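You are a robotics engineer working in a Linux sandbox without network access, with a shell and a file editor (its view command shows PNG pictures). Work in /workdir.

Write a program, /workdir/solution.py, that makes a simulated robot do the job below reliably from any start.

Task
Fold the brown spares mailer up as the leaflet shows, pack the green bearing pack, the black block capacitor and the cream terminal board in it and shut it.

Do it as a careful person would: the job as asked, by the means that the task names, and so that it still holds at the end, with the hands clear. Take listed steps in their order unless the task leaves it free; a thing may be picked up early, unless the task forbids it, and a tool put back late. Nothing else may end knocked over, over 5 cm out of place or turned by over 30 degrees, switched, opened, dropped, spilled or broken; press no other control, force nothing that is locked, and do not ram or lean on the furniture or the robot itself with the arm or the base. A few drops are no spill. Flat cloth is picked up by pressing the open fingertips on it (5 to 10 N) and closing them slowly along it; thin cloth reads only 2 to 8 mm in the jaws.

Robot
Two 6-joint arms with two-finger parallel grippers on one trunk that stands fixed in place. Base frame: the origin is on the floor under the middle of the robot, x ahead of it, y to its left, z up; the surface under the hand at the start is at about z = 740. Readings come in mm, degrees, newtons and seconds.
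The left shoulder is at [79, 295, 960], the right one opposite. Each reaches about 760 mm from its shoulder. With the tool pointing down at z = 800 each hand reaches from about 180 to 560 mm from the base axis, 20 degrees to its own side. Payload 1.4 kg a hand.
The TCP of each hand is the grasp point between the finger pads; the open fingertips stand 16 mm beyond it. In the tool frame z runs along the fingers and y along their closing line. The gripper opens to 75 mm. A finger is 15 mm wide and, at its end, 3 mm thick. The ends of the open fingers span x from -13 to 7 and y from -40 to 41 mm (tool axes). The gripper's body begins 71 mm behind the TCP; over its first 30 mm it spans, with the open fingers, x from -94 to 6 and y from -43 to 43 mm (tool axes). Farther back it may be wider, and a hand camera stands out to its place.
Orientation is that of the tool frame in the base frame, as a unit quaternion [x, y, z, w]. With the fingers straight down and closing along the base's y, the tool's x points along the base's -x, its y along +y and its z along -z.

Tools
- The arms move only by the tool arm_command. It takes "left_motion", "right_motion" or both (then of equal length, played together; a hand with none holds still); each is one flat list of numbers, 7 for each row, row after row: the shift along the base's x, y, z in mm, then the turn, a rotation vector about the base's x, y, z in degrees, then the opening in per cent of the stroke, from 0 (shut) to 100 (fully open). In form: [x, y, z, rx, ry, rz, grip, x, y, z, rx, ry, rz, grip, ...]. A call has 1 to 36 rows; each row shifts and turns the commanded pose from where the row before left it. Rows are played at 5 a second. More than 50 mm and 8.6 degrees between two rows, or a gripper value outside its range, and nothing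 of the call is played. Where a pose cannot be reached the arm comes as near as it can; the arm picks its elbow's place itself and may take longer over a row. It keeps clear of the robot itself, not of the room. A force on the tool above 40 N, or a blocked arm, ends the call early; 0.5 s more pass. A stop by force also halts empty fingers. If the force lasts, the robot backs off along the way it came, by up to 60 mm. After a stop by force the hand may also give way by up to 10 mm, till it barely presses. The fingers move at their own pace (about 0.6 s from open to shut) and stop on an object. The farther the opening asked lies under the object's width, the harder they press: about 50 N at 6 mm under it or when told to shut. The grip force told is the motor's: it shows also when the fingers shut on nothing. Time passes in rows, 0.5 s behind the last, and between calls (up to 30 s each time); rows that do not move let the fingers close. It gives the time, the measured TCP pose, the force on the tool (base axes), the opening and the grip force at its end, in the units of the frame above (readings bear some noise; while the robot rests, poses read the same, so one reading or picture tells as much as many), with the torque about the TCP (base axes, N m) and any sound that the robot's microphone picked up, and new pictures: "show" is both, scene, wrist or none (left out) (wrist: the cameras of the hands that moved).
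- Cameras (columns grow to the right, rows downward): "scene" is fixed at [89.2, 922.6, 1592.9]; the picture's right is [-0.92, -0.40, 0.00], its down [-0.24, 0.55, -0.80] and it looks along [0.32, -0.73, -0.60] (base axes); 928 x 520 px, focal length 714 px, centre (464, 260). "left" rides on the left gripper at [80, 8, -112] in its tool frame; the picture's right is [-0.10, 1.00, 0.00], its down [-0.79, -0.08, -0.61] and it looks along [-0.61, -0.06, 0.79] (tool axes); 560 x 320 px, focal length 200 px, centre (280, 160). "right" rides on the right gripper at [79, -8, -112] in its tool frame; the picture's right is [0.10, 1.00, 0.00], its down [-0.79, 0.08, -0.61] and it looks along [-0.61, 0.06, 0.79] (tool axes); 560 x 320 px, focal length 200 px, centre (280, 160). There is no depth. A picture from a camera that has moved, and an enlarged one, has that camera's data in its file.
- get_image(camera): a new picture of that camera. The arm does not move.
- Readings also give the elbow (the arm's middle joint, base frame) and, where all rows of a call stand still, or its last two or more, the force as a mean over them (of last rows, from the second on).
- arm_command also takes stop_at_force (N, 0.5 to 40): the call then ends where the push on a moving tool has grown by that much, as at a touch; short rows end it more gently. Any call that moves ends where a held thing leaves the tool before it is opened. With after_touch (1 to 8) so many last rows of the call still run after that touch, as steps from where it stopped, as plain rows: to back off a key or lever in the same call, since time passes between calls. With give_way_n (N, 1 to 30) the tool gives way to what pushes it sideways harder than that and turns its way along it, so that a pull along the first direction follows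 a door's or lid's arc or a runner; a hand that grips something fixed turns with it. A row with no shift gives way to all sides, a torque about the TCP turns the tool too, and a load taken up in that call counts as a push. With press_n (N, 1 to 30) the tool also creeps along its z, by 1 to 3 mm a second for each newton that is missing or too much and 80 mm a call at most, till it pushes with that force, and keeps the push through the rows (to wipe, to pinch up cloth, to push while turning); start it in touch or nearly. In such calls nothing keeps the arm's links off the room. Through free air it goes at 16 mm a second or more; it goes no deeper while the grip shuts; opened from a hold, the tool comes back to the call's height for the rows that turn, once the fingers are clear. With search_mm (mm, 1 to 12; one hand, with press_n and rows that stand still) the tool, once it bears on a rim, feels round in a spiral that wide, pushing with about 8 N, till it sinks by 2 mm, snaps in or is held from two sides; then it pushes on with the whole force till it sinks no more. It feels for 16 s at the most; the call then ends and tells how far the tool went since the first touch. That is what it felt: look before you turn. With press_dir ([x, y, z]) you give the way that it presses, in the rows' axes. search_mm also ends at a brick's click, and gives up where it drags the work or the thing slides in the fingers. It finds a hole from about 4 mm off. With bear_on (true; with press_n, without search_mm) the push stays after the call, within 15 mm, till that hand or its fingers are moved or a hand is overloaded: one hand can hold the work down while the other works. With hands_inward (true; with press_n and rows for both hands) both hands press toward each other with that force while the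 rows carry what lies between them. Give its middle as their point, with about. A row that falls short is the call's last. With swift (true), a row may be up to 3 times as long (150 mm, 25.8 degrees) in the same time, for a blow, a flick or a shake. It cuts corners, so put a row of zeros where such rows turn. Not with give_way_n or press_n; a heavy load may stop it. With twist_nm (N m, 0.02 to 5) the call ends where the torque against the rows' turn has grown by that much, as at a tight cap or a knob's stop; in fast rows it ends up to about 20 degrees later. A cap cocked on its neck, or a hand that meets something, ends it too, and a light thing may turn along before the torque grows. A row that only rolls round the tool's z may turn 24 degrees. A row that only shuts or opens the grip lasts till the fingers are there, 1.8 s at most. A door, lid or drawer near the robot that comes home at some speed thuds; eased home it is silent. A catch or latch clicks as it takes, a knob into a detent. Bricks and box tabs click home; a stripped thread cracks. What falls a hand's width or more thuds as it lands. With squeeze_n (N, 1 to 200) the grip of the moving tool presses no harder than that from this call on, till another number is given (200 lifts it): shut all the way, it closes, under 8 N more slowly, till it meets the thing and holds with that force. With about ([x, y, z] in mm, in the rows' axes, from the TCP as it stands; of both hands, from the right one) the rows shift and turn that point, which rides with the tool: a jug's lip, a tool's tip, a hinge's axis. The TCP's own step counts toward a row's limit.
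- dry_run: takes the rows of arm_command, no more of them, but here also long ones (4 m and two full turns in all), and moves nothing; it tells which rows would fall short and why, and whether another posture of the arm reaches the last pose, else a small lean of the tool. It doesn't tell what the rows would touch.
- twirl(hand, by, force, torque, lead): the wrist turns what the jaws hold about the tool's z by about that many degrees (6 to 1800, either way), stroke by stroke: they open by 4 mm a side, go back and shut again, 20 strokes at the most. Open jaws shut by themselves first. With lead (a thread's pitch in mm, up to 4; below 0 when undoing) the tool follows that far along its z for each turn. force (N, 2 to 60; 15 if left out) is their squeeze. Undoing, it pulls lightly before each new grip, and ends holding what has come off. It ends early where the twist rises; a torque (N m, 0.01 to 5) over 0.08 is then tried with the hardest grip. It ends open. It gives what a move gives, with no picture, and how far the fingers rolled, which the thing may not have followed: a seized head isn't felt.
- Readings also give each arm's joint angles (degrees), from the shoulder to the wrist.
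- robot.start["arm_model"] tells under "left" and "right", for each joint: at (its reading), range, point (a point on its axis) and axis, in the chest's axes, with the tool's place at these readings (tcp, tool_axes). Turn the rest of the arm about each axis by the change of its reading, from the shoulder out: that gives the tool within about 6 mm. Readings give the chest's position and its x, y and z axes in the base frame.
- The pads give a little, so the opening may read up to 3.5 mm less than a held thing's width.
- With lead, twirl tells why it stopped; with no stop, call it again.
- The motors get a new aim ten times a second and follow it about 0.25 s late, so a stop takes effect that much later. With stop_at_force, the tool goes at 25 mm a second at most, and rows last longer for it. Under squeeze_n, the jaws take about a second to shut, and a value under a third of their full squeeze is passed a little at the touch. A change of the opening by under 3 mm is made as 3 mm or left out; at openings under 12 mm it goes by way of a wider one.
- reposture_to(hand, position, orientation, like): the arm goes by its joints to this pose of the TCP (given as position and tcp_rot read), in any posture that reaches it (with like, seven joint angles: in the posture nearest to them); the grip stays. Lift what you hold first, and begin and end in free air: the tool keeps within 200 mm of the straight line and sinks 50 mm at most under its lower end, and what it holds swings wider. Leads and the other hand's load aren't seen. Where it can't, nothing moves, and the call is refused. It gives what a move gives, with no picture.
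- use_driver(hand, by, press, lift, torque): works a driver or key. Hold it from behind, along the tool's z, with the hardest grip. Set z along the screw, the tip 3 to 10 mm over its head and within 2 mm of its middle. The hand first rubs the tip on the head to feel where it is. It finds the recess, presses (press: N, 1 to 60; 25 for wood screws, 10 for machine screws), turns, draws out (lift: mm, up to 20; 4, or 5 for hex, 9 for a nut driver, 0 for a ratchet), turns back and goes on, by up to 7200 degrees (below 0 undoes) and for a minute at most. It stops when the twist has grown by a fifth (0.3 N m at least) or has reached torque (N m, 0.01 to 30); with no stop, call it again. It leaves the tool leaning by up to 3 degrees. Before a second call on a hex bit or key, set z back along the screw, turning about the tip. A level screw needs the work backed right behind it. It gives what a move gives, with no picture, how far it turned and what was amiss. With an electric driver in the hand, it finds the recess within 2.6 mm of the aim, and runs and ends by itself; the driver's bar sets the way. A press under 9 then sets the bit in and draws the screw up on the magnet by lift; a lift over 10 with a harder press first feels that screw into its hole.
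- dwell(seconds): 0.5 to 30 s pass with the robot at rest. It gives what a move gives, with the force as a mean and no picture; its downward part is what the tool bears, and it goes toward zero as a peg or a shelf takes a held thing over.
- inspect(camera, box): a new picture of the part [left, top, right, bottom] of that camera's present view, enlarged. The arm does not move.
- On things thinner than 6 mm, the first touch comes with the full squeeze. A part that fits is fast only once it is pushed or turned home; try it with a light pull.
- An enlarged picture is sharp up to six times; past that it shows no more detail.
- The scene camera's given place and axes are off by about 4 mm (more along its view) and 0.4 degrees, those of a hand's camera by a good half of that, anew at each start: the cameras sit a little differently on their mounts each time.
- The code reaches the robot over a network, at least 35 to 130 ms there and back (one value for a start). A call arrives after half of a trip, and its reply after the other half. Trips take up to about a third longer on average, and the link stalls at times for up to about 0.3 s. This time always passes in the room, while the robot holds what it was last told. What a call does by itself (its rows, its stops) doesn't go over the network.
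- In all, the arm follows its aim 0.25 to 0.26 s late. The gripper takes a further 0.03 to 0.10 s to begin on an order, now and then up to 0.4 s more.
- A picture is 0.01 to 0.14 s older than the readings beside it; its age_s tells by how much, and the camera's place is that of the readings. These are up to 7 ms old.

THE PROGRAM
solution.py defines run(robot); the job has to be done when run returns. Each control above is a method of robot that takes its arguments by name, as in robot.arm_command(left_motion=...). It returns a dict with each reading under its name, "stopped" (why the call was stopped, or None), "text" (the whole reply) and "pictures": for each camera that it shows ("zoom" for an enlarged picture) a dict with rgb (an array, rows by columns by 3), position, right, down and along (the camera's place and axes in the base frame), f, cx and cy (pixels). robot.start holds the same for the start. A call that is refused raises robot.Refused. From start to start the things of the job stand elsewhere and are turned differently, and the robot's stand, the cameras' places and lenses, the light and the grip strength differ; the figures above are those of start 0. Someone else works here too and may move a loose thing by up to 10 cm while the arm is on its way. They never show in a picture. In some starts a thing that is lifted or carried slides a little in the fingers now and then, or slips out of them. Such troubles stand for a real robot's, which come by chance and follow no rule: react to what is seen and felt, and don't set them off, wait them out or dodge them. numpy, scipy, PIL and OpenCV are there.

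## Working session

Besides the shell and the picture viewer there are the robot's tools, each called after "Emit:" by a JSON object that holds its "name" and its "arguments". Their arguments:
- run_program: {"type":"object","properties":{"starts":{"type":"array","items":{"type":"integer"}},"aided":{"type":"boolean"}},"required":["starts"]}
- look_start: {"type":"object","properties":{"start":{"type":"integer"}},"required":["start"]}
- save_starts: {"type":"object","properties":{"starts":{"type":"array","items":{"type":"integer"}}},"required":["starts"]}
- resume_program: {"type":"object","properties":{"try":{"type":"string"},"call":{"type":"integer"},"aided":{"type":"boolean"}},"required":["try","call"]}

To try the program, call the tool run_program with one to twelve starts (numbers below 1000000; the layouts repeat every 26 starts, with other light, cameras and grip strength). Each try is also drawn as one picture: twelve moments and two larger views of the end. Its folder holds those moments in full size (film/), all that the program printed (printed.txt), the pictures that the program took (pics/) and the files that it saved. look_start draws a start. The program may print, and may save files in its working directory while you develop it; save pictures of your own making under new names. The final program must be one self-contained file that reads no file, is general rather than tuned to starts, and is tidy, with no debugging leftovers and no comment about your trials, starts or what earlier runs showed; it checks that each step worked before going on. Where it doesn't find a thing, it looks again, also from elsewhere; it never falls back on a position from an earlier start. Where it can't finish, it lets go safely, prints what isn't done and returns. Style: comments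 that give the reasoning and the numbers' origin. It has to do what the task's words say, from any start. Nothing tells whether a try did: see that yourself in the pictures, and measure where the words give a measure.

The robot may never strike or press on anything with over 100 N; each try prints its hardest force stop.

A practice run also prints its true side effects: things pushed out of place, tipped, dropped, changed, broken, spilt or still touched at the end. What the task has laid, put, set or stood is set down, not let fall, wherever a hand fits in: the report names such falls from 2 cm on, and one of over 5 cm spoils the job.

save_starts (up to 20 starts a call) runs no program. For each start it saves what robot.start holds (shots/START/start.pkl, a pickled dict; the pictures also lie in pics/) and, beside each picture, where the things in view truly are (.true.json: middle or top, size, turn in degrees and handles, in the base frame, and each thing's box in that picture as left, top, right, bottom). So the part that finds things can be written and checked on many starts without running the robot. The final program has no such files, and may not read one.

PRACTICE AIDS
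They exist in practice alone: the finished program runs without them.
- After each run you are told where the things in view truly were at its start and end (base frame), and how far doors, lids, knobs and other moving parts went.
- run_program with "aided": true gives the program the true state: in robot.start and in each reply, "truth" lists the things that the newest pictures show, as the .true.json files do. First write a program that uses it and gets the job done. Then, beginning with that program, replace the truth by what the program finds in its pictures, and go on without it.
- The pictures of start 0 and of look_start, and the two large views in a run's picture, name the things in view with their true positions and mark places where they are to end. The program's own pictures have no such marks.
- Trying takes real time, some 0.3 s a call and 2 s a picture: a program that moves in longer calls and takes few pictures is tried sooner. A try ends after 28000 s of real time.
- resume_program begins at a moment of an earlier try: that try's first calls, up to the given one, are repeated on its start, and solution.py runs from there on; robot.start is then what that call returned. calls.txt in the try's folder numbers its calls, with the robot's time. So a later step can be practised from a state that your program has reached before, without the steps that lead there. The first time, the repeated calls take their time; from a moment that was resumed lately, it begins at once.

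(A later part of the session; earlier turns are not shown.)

```bash
cd /workdir; cat src/f_watch.py src/g_parts.py
```

```text
# Joint readings, the same for both arms. At REST a hand waits high beside the mailer and its camera
# has all of it in view. The SURVEY postures keep each hand to its own side, 75 mm over the table or
# more, and were chosen so that together they best pin down the errors of the working postures.
REST = (16, -9, 98, 76, 77, -37)
SURVEY = [REST, (54, -11, 124, 67, 117, -80), (-2, 49, 65, 73, 55, -93), (-1, 29, 97, 76, 50, -91),
          (46, -3, 150, -7, 119, -56), (54, -15, 144, 35, 140, -8), (12, 51, 78, 76, 54, 47),
          (18, 37, 98, 58, 60, 59), (-28, 18, 123, 25, 29, 93), REST, (12, 15, 138, -15, 53, -33),
          (14, 12, 136, 4, 43, -45), REST]
LOOKOUTS = [REST, (-12, 5, 100, 70, 85, -10), (10, 25, 65, 75, 85, 30)]
FIXED = (1e-3, 1e-3)
WIDE = (30, 22, 16, 12, 8, 6, 4, 3, 2, 2)


def sight_blank(view, guesses):
    """Fit this view's camera to the flat blank. Gives the blank's place that did it, the moved view
    and the covariance of its camera, or None if under 90 of the rim's 230 points show."""
    best = (90, None)
    for box in guesses:
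        moved = copy.copy(view)
        (found,), covariance = fit(box, [moved], FIXED, {}, WIDE)
        if found > best[0]:
            best = found, (box, moved, covariance[-7:-1, -7:-1])
    return best[1]


def adjust_arm(arm, shots):
    """Find the joints' offsets, the foot's shift and tilt and the camera's mount that bring the
    camera to where each picture of the blank shows it to have been. Gives each picture's misfit."""
    def misfits(values):
        arm.offset, arm.shift, arm.tilt, arm.mount = np.split(values, [6, 9, 11])
        for q, position, axes, weight in shots:
            p, now = arm.camera(q)
            yield weight @ np.r_[axes.T @ (p - position), rotvec(axes.T @ now)]

    # The errors' usual sizes. The arms' weight tips the trunk forward by about a degree.
    spread = np.repeat([3, 15, 0.6, 2.3, 4.5, 0.25], [6, 3, 2, 2, 1, 3])
    usual = -1.0 * (np.arange(17) == 10)
    values = least_squares(lambda v: np.concatenate([*misfits(v), (v - usual) / spread]),
                           np.r_[arm.offset, arm.shift, arm.tilt, arm.mount], loss="soft_l1",
                           f_scale=2, x_scale="jac", max_nfev=4).x
    return [np.linalg.norm(misfit) for misfit in misfits(values)]


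class Watch(Rig):
    """What the cameras tell: the arms' errors, and where the mailer and the parts are."""

    def __init__(self, robot):
        super().__init__(robot)
        self.parts = the_parts()
        self.eyes = {name: View(picture, picture["position"], camera_axes(picture), (6, 0.5))
                     for name, picture in robot.start["pictures"].items()}

    def rest(self, arm, gap=OPEN):
        arm.posture(REST, gap)

    def view(self, camera, points=None, slack=(1.5, 0.25)):
        """A new view by that camera, enlarged to what shows these points if any are given."""
        eye = self.eyes[camera]
        if camera != "scene":
            eye.position, eye.axes = getattr(self, camera).camera()
        if points is None:
            picture = self.robot.get_image(camera=camera)["pictures"][camera]
        else:
            pixels = eye.project(points)
            low = np.clip(pixels.min(0), 0, eye.size - 60)
            box = [int(v) for v in (*low, *np.clip(pixels.max(0), low + 60, eye.size))]
            picture = self.robot.inspect(camera=camera, box=box)["pictures"]["zoom"]
        hands = self.left.hand() + self.right.hand()
        return View(picture, eye.position, eye.axes, slack, eye.cast, hands)

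    def views(self, points=None, posture=REST):
        """Bring both hands, which are clear of the work, to a posture and use all three cameras."""
        for arm in self.arms:
            arm.posture(posture, OPEN).wait(2)
        self.play()
        return [self.view(camera, points) for camera in self.eyes]

    def round_mailer(self, margin):
        axes, origins = self.box.placed()
        rim = np.einsum("pij,pj->pi", axes[RIM_PANELS], RIM_POINTS) + origins[RIM_PANELS]
        return np.vstack([rim + margin * way for way in (X, -X, Y, -Y, Z)])

    # ---- calibration

    def calibrate(self):
        """The flat blank is the target: its die-cut is known and it lies on the table. The scene
        camera says where, and both arms are then brought to agree with that. The survey counts
        only if the blank lay still meanwhile."""
        for posture in LOOKOUTS * 2:
            for arm in self.arms:
                arm.posture(posture)
            self.play()
            view = self.view("scene", slack=(6, 0.5))
            if not (seen := sight_blank(view, flat_candidates([view]))):
                continue
            self.box = seen[0]
            view = self.view("scene", self.round_mailer(40), (6, 0.5))
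            fit(self.box, [view], (30, 5), {}, WIDE)
            self.eyes["scene"].position, self.eyes["scene"].axes = view.position, view.axes
            views = self.survey()
            after = copy.copy(self.box)
            (found,), _ = fit(after, [self.view("scene", self.round_mailer(40), FIXED)], (10, 3), {})
            moved = np.linalg.norm(after.centre - self.box.centre) + 3 * abs(after.yaw - self.box.yaw)
            print('   moved', moved, found)
            if views and found > 90 and moved < 2.5:
                return views
        raise Stuck("the flat blank could not be measured")

    def survey(self):
        """Gives the views taken, or none if too few of them agree on an arm's errors."""
        shots, misfits, views = {arm: [] for arm in self.arms}, {}, []
        for posture in SURVEY:
            for arm in self.arms:
                arm.posture(posture, OPEN).wait(2)
            self.play(show="wrist")
            for arm in self.arms:
                view = View(self.reply["pictures"][arm.name], *arm.camera(), (30, 5),
                            self.eyes[arm.name].cast, arm.hand())
                if not (seen := sight_blank(view, [self.box]) or sight_blank(view, flat_candidates([view]))):
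                    continue
                box, view, covariance = seen
                back = turn(Z, self.box.yaw - box.yaw)
                view.position = [*self.box.centre, 0] + back @ (view.position - [*box.centre, 0])
                view.axes = back @ view.axes
                # The readings' rounding adds some 0.07 degree and 0.3 mm to each picture's error.
                weight = np.linalg.cholesky(np.linalg.inv(
                    covariance + np.diag(np.repeat([0.3, 0.07], 3) ** 2))).T
                shots[arm].append((arm.q, view.position, view.axes, weight))
                misfits[arm] = adjust_arm(arm, shots[arm])
                views.append(view)
        for arm in self.arms: print('  ', arm.name, np.array(misfits[arm]), arm.offset, arm.shift, arm.tilt, arm.mount)
        return views if all(np.sum(np.less(misfits.get(arm, []), 5)) >= 6 for arm in self.arms) else []

    # ---- the parts

    def floor_at(self, centre):
        """The height of what a part lies on there: the card, or the table."""
        place = (complex(*centre) - complex(*self.box.centre)) / heading(self.box.yaw)
        panel = SHEET[tuple(np.clip([place.imag + 300, place.real + 300], 0, 599).astype(int))]
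        flat = panel and all(abs(self.box.angles[name]) < 25 for name in lineage(NAMES[panel - 1]))
        return TABLE + CARD * bool(flat)

    def spot(self, part, views, guesses, least=1.15):
        """Put the part where it matches the views best near one of the guesses, if well enough."""
        score, centre, yaw = max((match_part(part, views, guess, self.floor_at(guess))
                                  for guess in guesses), key=lambda match: match[0])
        print('   spot', part.name, f'{score:.2f}', centre, yaw)
        if score > least:
            part.centre, part.yaw, part.floor = centre, yaw, self.floor_at(centre)
        return score > least

    def find(self, part, views=()):
        """Seek a part all over the table, from other places too if it doesn't show."""
        views = list(views)
        for posture in [None] * bool(views) + LOOKOUTS:
            views += self.views(posture=posture) if posture else []
            guesses = part_candidates(part, views)
            if self.spot(part, views, guesses):
                return
        raise Stuck(f"the {part.name} was not found")

    # ---- the mailer

    def look_flat(self):
        for posture in LOOKOUTS:
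            views = self.views(posture=posture)
            found, box = max(((sum(fit(box, copy.deepcopy(views), (30, 5), {}, WIDE)[0]), box)
                              for box in flat_candidates(views, 2)), key=lambda match: match[0])
            print('   flat', found, box.centre, box.yaw)
            if found > 200:
                self.box = box
                return
        raise Stuck("the blank was lost from sight")

# ------------------------------------------------------------------------------ moving the parts

HOME = 412              # both hands reach all of the mailer with the middle of its base at this x
PACKING_LEAN = 20       # keeps the gripper's body off the lid while the fingers are in the box


class Dropped(Stuck):
    pass


def grip_pose(centre, floor, bearing, lean):
    """The pose that has a part's middle between the pads and the fingertips 5 mm over what it lies
    on. The hand leans toward its camera's side, which has this bearing."""
    camera = turn(Z, bearing) @ X
    axes = attitude(-camera * sin(lean) - Z * cos(lean), camera)
    pad = axes @ [-5, 0, -8]
    return np.array([*(centre - pad[:2]), floor + 5 + lowest(axes)]), axes


def across_length(part):
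    """The quarter turns from a part's yaw at which the jaws close along its length."""
    return range(4) if part.size[0] == part.size[1] else (1, 3)


class Handler(Watch):
    def lift(self, arm, height=90):
        """Queue the way straight up to this height over the table."""
        arm.to(by=Z * max(0, TABLE + height - arm.pose(arm.wanted)[0][2]), speed=200)

    def grips(self, arm, part, quarters, leans):
        """The reachable grips of a part as (bearing, lean). First come those that lean least, roll
        the wrist least and keep the open fingers away from the other parts."""
        found = []
        for bearing in part.yaw + 90 * np.array(quarters):
            for lean in leans:
                p, axes = grip_pose(part.centre, part.floor, bearing, lean)
                if arm.reaches(p, axes) and arm.reaches(p + 50 * Z, axes):
                    tight = max(0, *(48 - np.linalg.norm(p[:2] + side * axes[:2, 1] - other.centre)
                                     for other in self.parts if other is not part for side in (-41, 41)))
                    found.append((lean + abs(arm.solve(p, axes)[5]) / 10 + 4 * tight, bearing, lean))
                    break
        return [grip[1:] for grip in sorted(found)]

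    def close_up(self, arm, part):
        """Measure a part with the camera of the hand that hovers over it."""
        view = self.view(arm.name, corners((130, 130, 25), *part.centre, part.floor))
        return self.spot(part, [view], [part.centre])

    def pick(self, arm, part, quarters, leans):
        """Take up a part. Gives the grip's bearing and lean, the part's width in the jaws and how
        far toward the camera's side it lies off the pads, or None if no such grip is in reach."""
        for _ in range(5):
            if not (grips := self.grips(arm, part, quarters, leans)):
                return None
            hover, axes = grip_pose(part.centre, part.floor, *grips[0])
            arm.swing(hover + 50 * Z, axes, OPEN).wait(2)
            self.play()
            if not self.close_up(arm, part):
                self.lift(arm, 150)
                self.find(part)
                continue
            near = [grip for grip in self.grips(arm, part, quarters, leans)
                    if abs(wrap(grip[0] - grips[0][0])) < 25]
            if not near or np.linalg.norm(part.centre - hover[:2]) > 25:
                continue
            bearing, lean = near[0]
            p, axes = grip_pose(part.centre, part.floor, bearing, lean)
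            arm.to(p + 27 * Z, axes)
            self.settle(arm, 2)
            arm.to(p, speed=60)
            self.settle(arm, 2.5, 1)
            print('   grip miss', arm.miss(), 'lean', lean)
            off = arm.miss() @ turn(Z, bearing) @ X
            if arm.miss()[2] > -7:      # else a fingertip stands on something
                arm.wait(4, 0)
                self.play()
                # Across the capacitor the fingers fit between its lugs, 9 mm in.
                width = part.size[int(abs(sin(bearing - part.yaw)) < 0.7)]
                print('   opening', arm.opening, width)
                if -14 < arm.opening - width < 4:
                    width = arm.opening + 1.5
                    arm.to(by=32 * Z, speed=80)
                    return bearing, lean, width, off
            arm.wait(3, OPEN).to(by=50 * Z)
        raise Stuck(f"the {part.name} could not be picked up")

    def set_down(self, arm, p, axes, width, slide=0):
        """Lower the held part till it bears on what is under it, slide it along and let go."""
        self.play()
        if arm.opening < width - 8:
            raise Dropped("a part slipped from the fingers")
        arm.to(p + 7 * Z, axes, speed=70)
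        self.settle(arm, 2, 2)
        arm.to(p - Z, speed=30).to(push=-2 * Z)
        if np.any(slide):
            arm.to(by=slide, push=1.2 * unit(slide) - Z, speed=25)
        arm.wait(1).to().wait(2, width + 9)

    def shift_part(self, arm, part, costs):
        """Lay a part at the cheapest of the table's places that this hand reaches, if it can be
        turned so that it can later be packed from there."""
        if not (held := self.pick(arm, part, range(4), range(10, 56, 5))):
            raise Stuck(f"the {part.name} is out of reach")
        taken, lean, width, _ = held
        laid = copy.copy(part)
        laid.floor, options = TABLE, []
        for cell in np.argsort(costs, axis=None)[:400:20]:
            laid.centre = self.table.grid.reshape(-1, 3)[cell, :2]
            inward = np.angle(complex(*(arm.points[0][:2] - laid.centre)), deg=True)
            for bearing in inward + np.array([0, 22, -22, 45, -45, 70, -70]):
                p, axes = grip_pose(laid.centre, TABLE, bearing, lean)
                if arm.reaches(p, axes) and arm.reaches(p + 50 * Z, axes):
                    laid.yaw = part.yaw + bearing - taken
                    packable = any(arm.reaches(*grip_pose(laid.centre, TABLE, laid.yaw + 90 * quarter, PACKING_LEAN), 10)
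                                   for quarter in across_length(part))
                    options.append((not packable, len(options), p, axes, laid.centre, laid.yaw))
            if options:
                break
        else:
            options = [(True, 0, *grip_pose(part.centre, part.floor, taken, lean), part.centre, part.yaw)]
        _, _, p, axes, part.centre, part.yaw = min(options)
        part.floor = self.floor_at(part.centre)
        arm.swing(p + 35 * Z, axes)
        self.set_down(arm, p, axes, width)
        arm.to(by=50 * Z, gap=min(OPEN, width + 20)).wait(2)
        self.play()
        if not self.close_up(arm, part):
            self.lift(arm, 150)
            self.find(part)

    def parking_costs(self, arm, part, goal):
        """How ill each place on the table suits a part while the mailer is placed and folded."""
        table, places = self.table, self.table.places
        centroids = np.linspace(complex(*self.box.centre) + heading(self.box.yaw) * CENTROID,
                                goal + heading(-90) * CENTROID, 5)
        # How far to the side the hands pass low over the table while they fold, with a part's radius.
        swept = np.interp(places.real - HOME, [40, 70, 195, 225, 265, 300], [355, 330, 330, 265, 265, 150])
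        reach = np.abs(places - complex(*arm.points[0][:2]))
        lacks = [(8, 48 - table.room), (8, table.edge + 40 - places.real), (8, 255 - places.real),
                 (5, 50 - table.distance(table.under(self.box))),
                 (1, 280 - np.abs(places[..., None] - centroids).min(2)),
                 (3, swept + (places - goal).imag * arm.side),
                 (1, reach - 500), (5, reach - 590), (5, 230 - reach)]
        lacks += [(5, 85 - np.abs(places - complex(*other.centre)))
                  for other in self.parts if other is not part]
        return sum(weight * np.maximum(lack, 0) for weight, lack in lacks)

    def hand_for(self, part):
        """The hand on the part's side, unless only the other one reaches it."""
        near = self.left if part.centre[1] > 0 else self.right
        return near if self.grips(near, part, range(4), range(10, 56, 5)) else self.other(near)

    def park(self, goal):
        """Move the parts off the blank and out of the way of its turning and folding."""
        for _ in range(7):
            gains = []
            for part in self.parts:
                arm = self.hand_for(part)
                costs = self.parking_costs(arm, part, goal)
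                now = self.table.at(costs, complex(*part.centre))
                costs = costs + 0.05 * np.abs(self.table.places - complex(*part.centre))
                gains.append((now - costs.min(), arm, part, costs))
            gain, arm, part, costs = max(gains, key=lambda option: option[0])
            print('   gains', [round(g[0]) for g in gains], 'best', round(costs.min()))
            if gain < 30:
                return
            self.rest(self.other(arm))
            try:
                self.shift_part(arm, part, costs)
            except Dropped:
                self.lift(arm, 150)
                self.find(part)
            self.lift(arm, 110)

    def pack_part(self, arm, part, x, slide):
        f = self.box.frame(arm)
        outward = self.box.yaw + (0 if arm.side > 0 else 180)
        if not (held := self.pick(arm, part, across_length(part), [PACKING_LEAN])):
            self.shift_part(arm, part, np.abs(self.table.places - complex(*f.at(200, 10, 0)[:2])))
            held = self.pick(arm, part, across_length(part), [PACKING_LEAN])
        _, _, width, off = held
        p, axes = grip_pose(f.at(x - off, -3, 0)[:2], TABLE + CARD, outward, PACKING_LEAN)
        here = f.axes.T @ (arm.pose(arm.wanted)[0] - f.origin)
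        arm.to(f.at(max(here[0], 200), here[1], here[2])).swing(f.at(190, -12, here[2]), axes)
        arm.to(f.at(150, -12, 82)).to(p + f.way(0, -5, 72))
        self.settle(arm, 3, 2)
        self.set_down(arm, p, axes, width, f.way(slide, 0, 0))
        arm.to(by=f.way(0, -3, 75), speed=80).wait(2)
        self.play()
        part.centre, part.floor = f.at(x + slide, -3, 0)[:2], TABLE + CARD
        self.close_up(arm, part)
        self.look()

    def pack(self):
        bearing, capacitor, board = self.parts
        self.pack_part(self.left, bearing, -3, 0)
        self.pack_part(self.left, capacitor, 50, -8)
        self.pack_part(self.right, board, 54, -8)
```

```bash
cd /workdir; cat src/h_place.py src/dev.py t/a.py
```

```text
# ------------------------------------------------------- bringing the blank in front of the robot

# Places on the right half of the flat blank's rim that a fingertip can push, with the bearing of
# the inward normal there.
RIM = [(40, -114.3, 90), (75, -114.3, 90), (137.3, -80, 180), (165, -53.3, 90), (190, -52, 90),
       (209, 0, 180), (212, 30, 180), (212, -30, 180), (165, 53.3, 270), (190, 52, 270),
       (137.3, 80, 180), (125.8, 182, 180), (105, 207.7, 251), (72.3, 245, 180), (30, 276, 270)]
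GYRATION = 135.0    # the mean lever of the table's friction about the centroid
OUTLINE = np.array([complex(*corner[:2]) for *_, outline in PANELS.values() for corner in outline])


def pushes():
    """Contact, inward normal, pole and turn of each push tried. While the fingertip sticks to the
    rim, friction's ellipsoidal limit surface makes the blank turn about a pole fixed in it."""
    found = []
    for x, y, bearing in RIM + [(-x, y, 180 - bearing) for x, y, bearing in RIM]:
        for slant in (-20, 0, 20):
            contact, force = complex(x, y), heading(bearing + slant)
            rate = (np.conj(contact - CENTROID) * force).imag / GYRATION ** 2
            pole = CENTROID + 1j * force / rate
            found += [(contact, heading(bearing), pole, np.sign(rate) * length / abs(contact - pole))
                      for length in (8, 16, 30, 50, 80, 120, 170)]
    contact, normal, pole, angle = np.array(found).T
    return contact, normal, pole, angle.real


class Placer(Handler):
    def flat_goal(self):
        """The place nearest to HOME where the flat blank stays off the leaflet and other things."""
        goals = (np.arange(HOME, 340, -5)[:, None] + 1j * np.arange(-20, 21, 10)).ravel()
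        room = self.table.at(self.table.room, goals[:, None] + heading(-90) * OUTLINE).min(1)
        return goals[np.argmax(10 * np.minimum(room, 14) + goals.real - np.abs(goals.imag))]

    def room(self):
        """The table's room with the parts counted as things in the way."""
        return np.min([self.table.room] + [np.abs(self.table.places - complex(*part.centre)) - 33
                                           for part in self.parts], axis=0)

    def ranked_pushes(self, goal):
        """The pushes in the order of their worth, looking three pushes ahead."""
        contact, normal, pole, angle = pushes()
        feet = np.array([complex(*arm.points[0][:2]) for arm in self.arms])
        edge, room = self.table.edge, self.room()
        centre, yaw = np.array([complex(*self.box.centre)]), np.array([heading(self.box.yaw)])
        start = centre + yaw * CENTROID
        first, total = np.arange(len(pole))[None], 0
        for weight in (1, 1.5, 2):
            centre, yaw = centre[:, None], yaw[:, None]
            path = [centre + yaw * (pole + (contact - pole) * np.exp(1j * angle * part))
                    for part in (0, 0.5, 1)]
            entry = self.table.at(room, path[0] - 18 * yaw * normal)
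            poses = [(centre + yaw * pole * (1 - np.exp(1j * angle * part)), yaw * np.exp(1j * angle * part))
                     for part in (0.5, 1)]
            centre, yaw = poses[1]
            middle = centre + yaw * CENTROID
            span = np.abs(np.array(path)[..., None] - feet)
            fine = ((np.real(path).min(0) > max(edge + 15, 235)) & (entry > 14)
                    & ((span.max(0) < 570) & (span.min(0) > 230)).any(-1)
                    & (middle.real > min(edge + 70, start.real))
                    & (middle.real < max(goal.real + 90, start.real))
                    & (np.abs(middle.imag) < max(70, np.abs(start.imag))))
            off = middle - goal - heading(-90) * CENTROID
            cost = np.sqrt(off.real ** 2 + 0.3 * off.imag ** 2 + (150 * np.angle(yaw * 1j)) ** 2)
            total = np.where(fine, total + weight * np.maximum(cost, 4), np.inf).ravel()
            best = np.argsort(total)[:4000]
            for place, way in poses:
                rim = place.ravel()[best, None] + way.ravel()[best, None] * OUTLINE
                total[best] += 8 * np.maximum(10 - self.table.at(room, rim), 0).sum(1)
            best = best[np.argsort(total[best])][:4000 if weight == 2 else 250]
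            first, total = np.broadcast_to(first, fine.shape).ravel()[best, None], total[best, None]
            centre, yaw = centre.ravel()[best], yaw.ravel()[best]
        return list(dict.fromkeys(first[np.isfinite(total)]))

    def push_blank(self, goal):
        """One push at the rim, with the shut fingertips sliding on the table."""
        centre, yaw = complex(*self.box.centre), heading(self.box.yaw)
        for index in self.ranked_pushes(goal)[:40]:
            contact, normal, pole, angle = (column[index] for column in pushes())
            track = [contact - 18 * normal] + [pole + (contact - 4 * normal - pole) * np.exp(1j * a)
                                               for a in np.linspace(0, angle, 5)]
            track = [np.array([p.real, p.imag, TABLE]) for p in centre + yaw * np.array(track)]
            for lean, roll in ((5, 0), (15, 0), (25, 0), (35, 0), (5, 70), (5, -70), (15, 70), (15, -70)):
                for arm in sorted(self.arms, key=lambda a: np.linalg.norm(a.points[0] - track[3])):
                    out = unit((track[3] - arm.points[0]) * [1, 1, 0])
                    axes = attitude(out * sin(lean) - Z * cos(lean), turn(Z, roll) @ -out)
                    if all(arm.reaches(p, axes) for p in (track[0], track[5], track[3],
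                                                         track[0] + 60 * Z, track[5] + 90 * Z)):
                        print('   push',arm.name,contact,lean,roll,'-> %.0f %.0f %.0f'%((q:=centre+yaw*pole*(1-np.exp(1j*angle))).real,q.imag,self.box.yaw+np.degrees(angle))); self.predicted=q,self.box.yaw+np.degrees(angle)
                        return self.slide_tip(arm, [p + lowest(axes) * Z for p in track], axes)
        raise Stuck("no hand reaches a rim of the blank to push it into place")

    def slide_tip(self, arm, track, axes):
        arm.swing(track[0] + 60 * Z, axes, gap=0).to(track[0] + 8 * Z)
        self.settle(arm, 3)
        arm.to(track[0], speed=40).to(push=-6 * Z)
        for a, b in zip(track, track[1:]):
            arm.to(b, push=-6 * Z + 5 * unit(b - a), speed=70)
        arm.wait(1).to(push=-4 * Z).to(by=3 * Z - 3 * unit(track[-1] - track[-2]))
        self.lift(arm)

    def place_blank(self, goal):
        """Turn the front wall toward the robot, where both hands reach all of the mailer."""
        for _ in range(25):
            self.look_flat()
            off = complex(*self.box.centre) - goal
            if abs(off.real) < 8 and abs(off.imag) < 22 and abs(wrap(self.box.yaw + 90)) < 5:
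                return
            self.push_blank(goal)
        raise Stuck("the blank could not be pushed into place")

    def set_out(self):
        views = self.calibrate()
        for part in self.parts:
            self.find(part, views)
        self.table = Table(views, self.box, self.parts)
        goal = self.flat_goal()
        print('edge', self.table.edge, 'goal', goal)
        self.park(goal)
        self.place_blank(goal)

# ======== development only
import pickle, sys
np.set_printoptions(precision=1, suppress=True, linewidth=200)
CAL18={'left':([0.15,1.34,-0.84,-4.78,1.45,-2.22],[-22.5,-1.44,5.5]),'right':([-0.84,-0.01,0.63,1.57,0.31,0.26],[5.5,4.16,0.71])}
class Counted:
    def __init__(s,robot,n=0): s.robot=robot; s.n=n; s.start=robot.start; s.Refused=robot.Refused; s.mock=(type(robot).__name__=='Mock'); s.T={}; s.eat(robot.start)
    def eat(s,r):
        s.seen=set()
        for t in r.get('truth') or []: n=t['name'].replace('brown spares mailer ','').replace(' flap',''); s.T[n]=t; s.seen.add(n)
    def __getattr__(s,k):
        f=getattr(s.robot,k)
        def call(**kw):
            s.n+=1; r=f(**kw); s.eat(r)
            for l in r['text'].split('\n'):
                if l=='taken' or 'cx and cy' in l or 'stops so far' in l: continue
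                if ':' not in l or 'reach' in l or 'stop' in l or 'sound' in l or 'heard' in l: print('  !!',s.n,l[:200])
            return r
        return call
def short(n): return ''.join(w[0] for w in n.split()).upper() if ' ' in n else n
def tell(job,tag=''):
    rb=job.robot; T=rb.T; m=T['brown spares mailer']
    print(f"[{tag}] c{rb.n} t{job.reply['t']:.0f} box({m['centre'][0]:.0f},{m['centre'][1]:.0f},{m['yaw']:.0f},tilt{m['tilt']:.0f})",' '.join(f"{short(n)}{t['now']:.0f}" for n,t in sorted(T.items()) if 'now' in t and n in rb.seen and abs(t['now']-rb.__dict__.setdefault('told',{}).get(n,0))>1.4))
    rb.told|={n:t['now'] for n,t in T.items() if 'now' in t and n in rb.seen and abs(t['now']-rb.told.get(n,0))>1.4}
    if rb.mock:
        h=rb.robot.report()
        if h: print(f'      f{len(rb.robot.film)-1} hits:',h)
def truth_look(job,tag='',cam='scene'):
    job.play()
    if not job.robot.mock:
        c=job.robot.__dict__.setdefault('cam',pickle.load(open('/workdir/shots/18/start.pkl','rb'))['pictures']['scene'])
        v=np.r_[job.box.centre+[30,0],790]-c['position']; u=[c['cx']+c['f']*(v@c['right'])/(v@c['along']),c['cy']+c['f']*(v@c['down'])/(v@c['along'])]
        r=job.robot.inspect(camera='scene',box=[int(u[0]-150),int(u[1]-120),int(u[0]+150),int(u[1]+105)])
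        if not r.get('truth'): print('no truth in zoom'); job.robot.get_image(camera='scene')
        im=cv2.putText(r['pictures']['zoom']['rgb'][...,::-1].copy(),f'{job.robot.n} {tag}',(5,40),0,1.4,(0,255,255),2); cv2.imwrite(f'z{job.robot.n:03d}.png',im)
    T=job.robot.T; m=T['brown spares mailer']; job.box.centre=np.array(m['centre'][:2],float); job.box.yaw=m['yaw']
    for n in job.box.angles:
        if n in T: job.box.angles[n]=T[n]['now']
    if not hasattr(job,'parts'): job.parts=[Part('green bearing pack',(50,50,18)),Part('black block capacitor',(47,42,21)),Part('cream terminal board',(56,36,23))]
    for p in job.parts:
        if p.name in T:
            t=T[p.name]; moved=p.centre is None or np.linalg.norm(p.centre-t['centre'][:2])>1.5
            p.centre,p.yaw,p.floor=np.array(t['centre'][:2],float),t['yaw'],t['centre'][2]-p.size[2]/2
            f=job.box.frame(job.right)
            if moved: print('     ',p.name,f.axes.T@(t['centre']-f.origin),'yaw %.0f tilt %.0f'%(wrap(t['yaw']-job.box.yaw),t['tilt']))
    tell(job,tag)
def save(job,name):
    job.play(); rb=job.robot
    if rb.mock:
        m=rb.robot; pickle.dump((m.d.qpos.copy(),m.d.qvel.copy(),{k:getattr(m,k) for k in('rest','hi','lo','crept','qc','cmd','g','gs','sq','n')}),open('/workdir/tmp/mock_'+name+'.sim','wb'))
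    d={k:v for k,v in job.__dict__.items() if k not in('robot','left','right','arms','box','reply','parts')}
    pickle.dump((rb.n,rb.T,d,job.left.__dict__,job.right.__dict__,job.box.__dict__),open(('/workdir/tmp/mock_' if rb.mock else '')+name+'.pkl','wb')); print('CHECKPOINT',name,'call',rb.n)
def load(robot,name,run=None):
    mock=(type(robot).__name__=='Mock')
    if mock:
        robot.d.qpos[:],robot.d.qvel[:],d=pickle.load(open('/workdir/tmp/mock_'+name+'.sim','rb')); robot.__dict__|=d; robot.run(.1,robot.qc); robot.start=robot.read()
    n,T,d,l,r,b=pickle.load(open('/workdir/tmp/mock_'+name+'.pkl' if mock else f'/workdir/runs/{run}/{name}.pkl','rb'))
    job=Job.__new__(Job); job.__dict__=d; job.robot=Counted(robot,n); job.robot.T=T|job.robot.T; job.reply=robot.start
    for k,c,v in(('left',Arm,l),('right',Arm,r),('box',Mailer,b)): o=c.__new__(c); o.__dict__=v; setattr(job,k,o)
    job.arms=(job.left,job.right); job.parts=[Part('green bearing pack',(50,50,18)),Part('black block capacitor',(47,42,21)),Part('cream terminal board',(56,36,23))]; return job
def begin(robot):
    job=Job(Counted(robot)); m=job.robot.T['brown spares mailer']; job.box=Mailer(m['centre'][:2],m['yaw']); job.edge=(robot.edge if job.robot.mock else 330)
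    for a in job.arms: a.offset,a.shift=map(np.array,CAL18[a.name])
    return job
Job.look=truth_look
Job.tell=lambda job,tag='': (job.play(),tell(job,tag))

def probe(job,arm,tag='',pic=False):
    job.play(); c=job.box.centre.copy(),job.box.yaw
    if not job.robot.mock:
        I=[]; seen=set()
        for cam in ((arm.name,job.other(arm).name) if pic is True else pic or ()):
            I.append(job.robot.get_image(camera=cam)['pictures'][cam]['rgb'][...,::-1]); seen|=job.robot.seen
        I=[cv2.resize(i,(560,320)) for i in I]
        job.robot.seen=seen; cv2.imwrite(f'z{job.robot.n:03d}.png',np.vstack(I))
    tell(job,tag)
    m=job.robot.T['brown spares mailer']; f=Frame(m['centre'][:2],m['yaw'],arm.side); job.box.centre,job.box.yaw=c
    for a in (arm,):
        J=a.chain(a.q+a.offset,TIP)[2]; lag=np.where(a.heading>0,a.friction[1],a.friction[0])*(a.heading!=0)
        tau=np.radians(a.aim-a.q-lag)*STIFFNESS; w=1/(STIFFNESS*np.abs(FRICTION).mean(0)); F=np.linalg.lstsq(J[:3].T/1000*w[:,None],tau*w,rcond=None)[0]
        print('     ',a.name[0],'tip',f.axes.T@(a.pose()[0]-f.origin),'miss',f.axes.T@a.miss(),'F',f.axes.T@F,'read',-f.axes.T@np.array(job.reply[a.name+'_wrist_force']),*(('dq',a.wanted-a.q) if a is arm else ()))
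Job.probe=probe
def run(robot):
    job=Job(Counted(robot)); job.calibrate(); t=job.robot.T['brown spares mailer']
    print('box',job.box.centre,job.box.yaw,'true',t['centre'],t['yaw'])
    D=dict(start=robot.start,log=job.log,cal={a.name:(a.offset,a.shift,a.mount) for a in job.arms},box=(job.box.centre,job.box.yaw))
    D['zoom']={c:robot.inspect(camera=c,box=b)['pictures']['zoom'] for c,b in(('left',[130,0,430,190]),('right',[130,0,430,190]),('scene',[250,120,700,440]))}
    D['scene']=robot.get_image(camera='scene')['pictures']['scene']; D['T']=job.robot.T; D['hold']=[]
    for p,al,c in (((330,-330,900),(0,0,-1),(-1,-.3,0)),((420,-150,830),(.3,.6,-1),(-1,0,0)),((380,-120,830),(.5,.2,-1),(0,-1,0))):
        for a in job.arms: m=np.array([1,a.side,1]); a.swing(p*m,attitude(al*m,c*m)).wait(2)
        job.play(show='wrist'); D['hold'].append(job.reply)
    for a in job.arms: job.rest(a)
    f=Frame(job.box.centre,job.box.yaw)
    for a in job.arms:
        for al,c in(((.3,.3,-1),(-1,-.5,0)),((.45,.7,-1),(0,-1,0))):
            m=np.array([1,a.side,1]); ax=attitude(al*m,c*m); p=f.at(0,0,CARD)+lowest(ax)*Z
            if not(a.reaches(p,ax) and a.reaches(p+60*Z,ax)): continue
            a.swing(p+60*Z,ax,0).to(p+8*Z); job.settle(a,2); a.to(p-2*Z,speed=30).to(push=-4*Z).wait(2); job.play(show='wrist'); D['hold'].append(job.reply)
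            print('touch',a.name,a.pose()[0]-p); a.to().to(p+70*Z)
        job.rest(a); job.play()
    pickle.dump(D,open('D.pkl','wb'))
```

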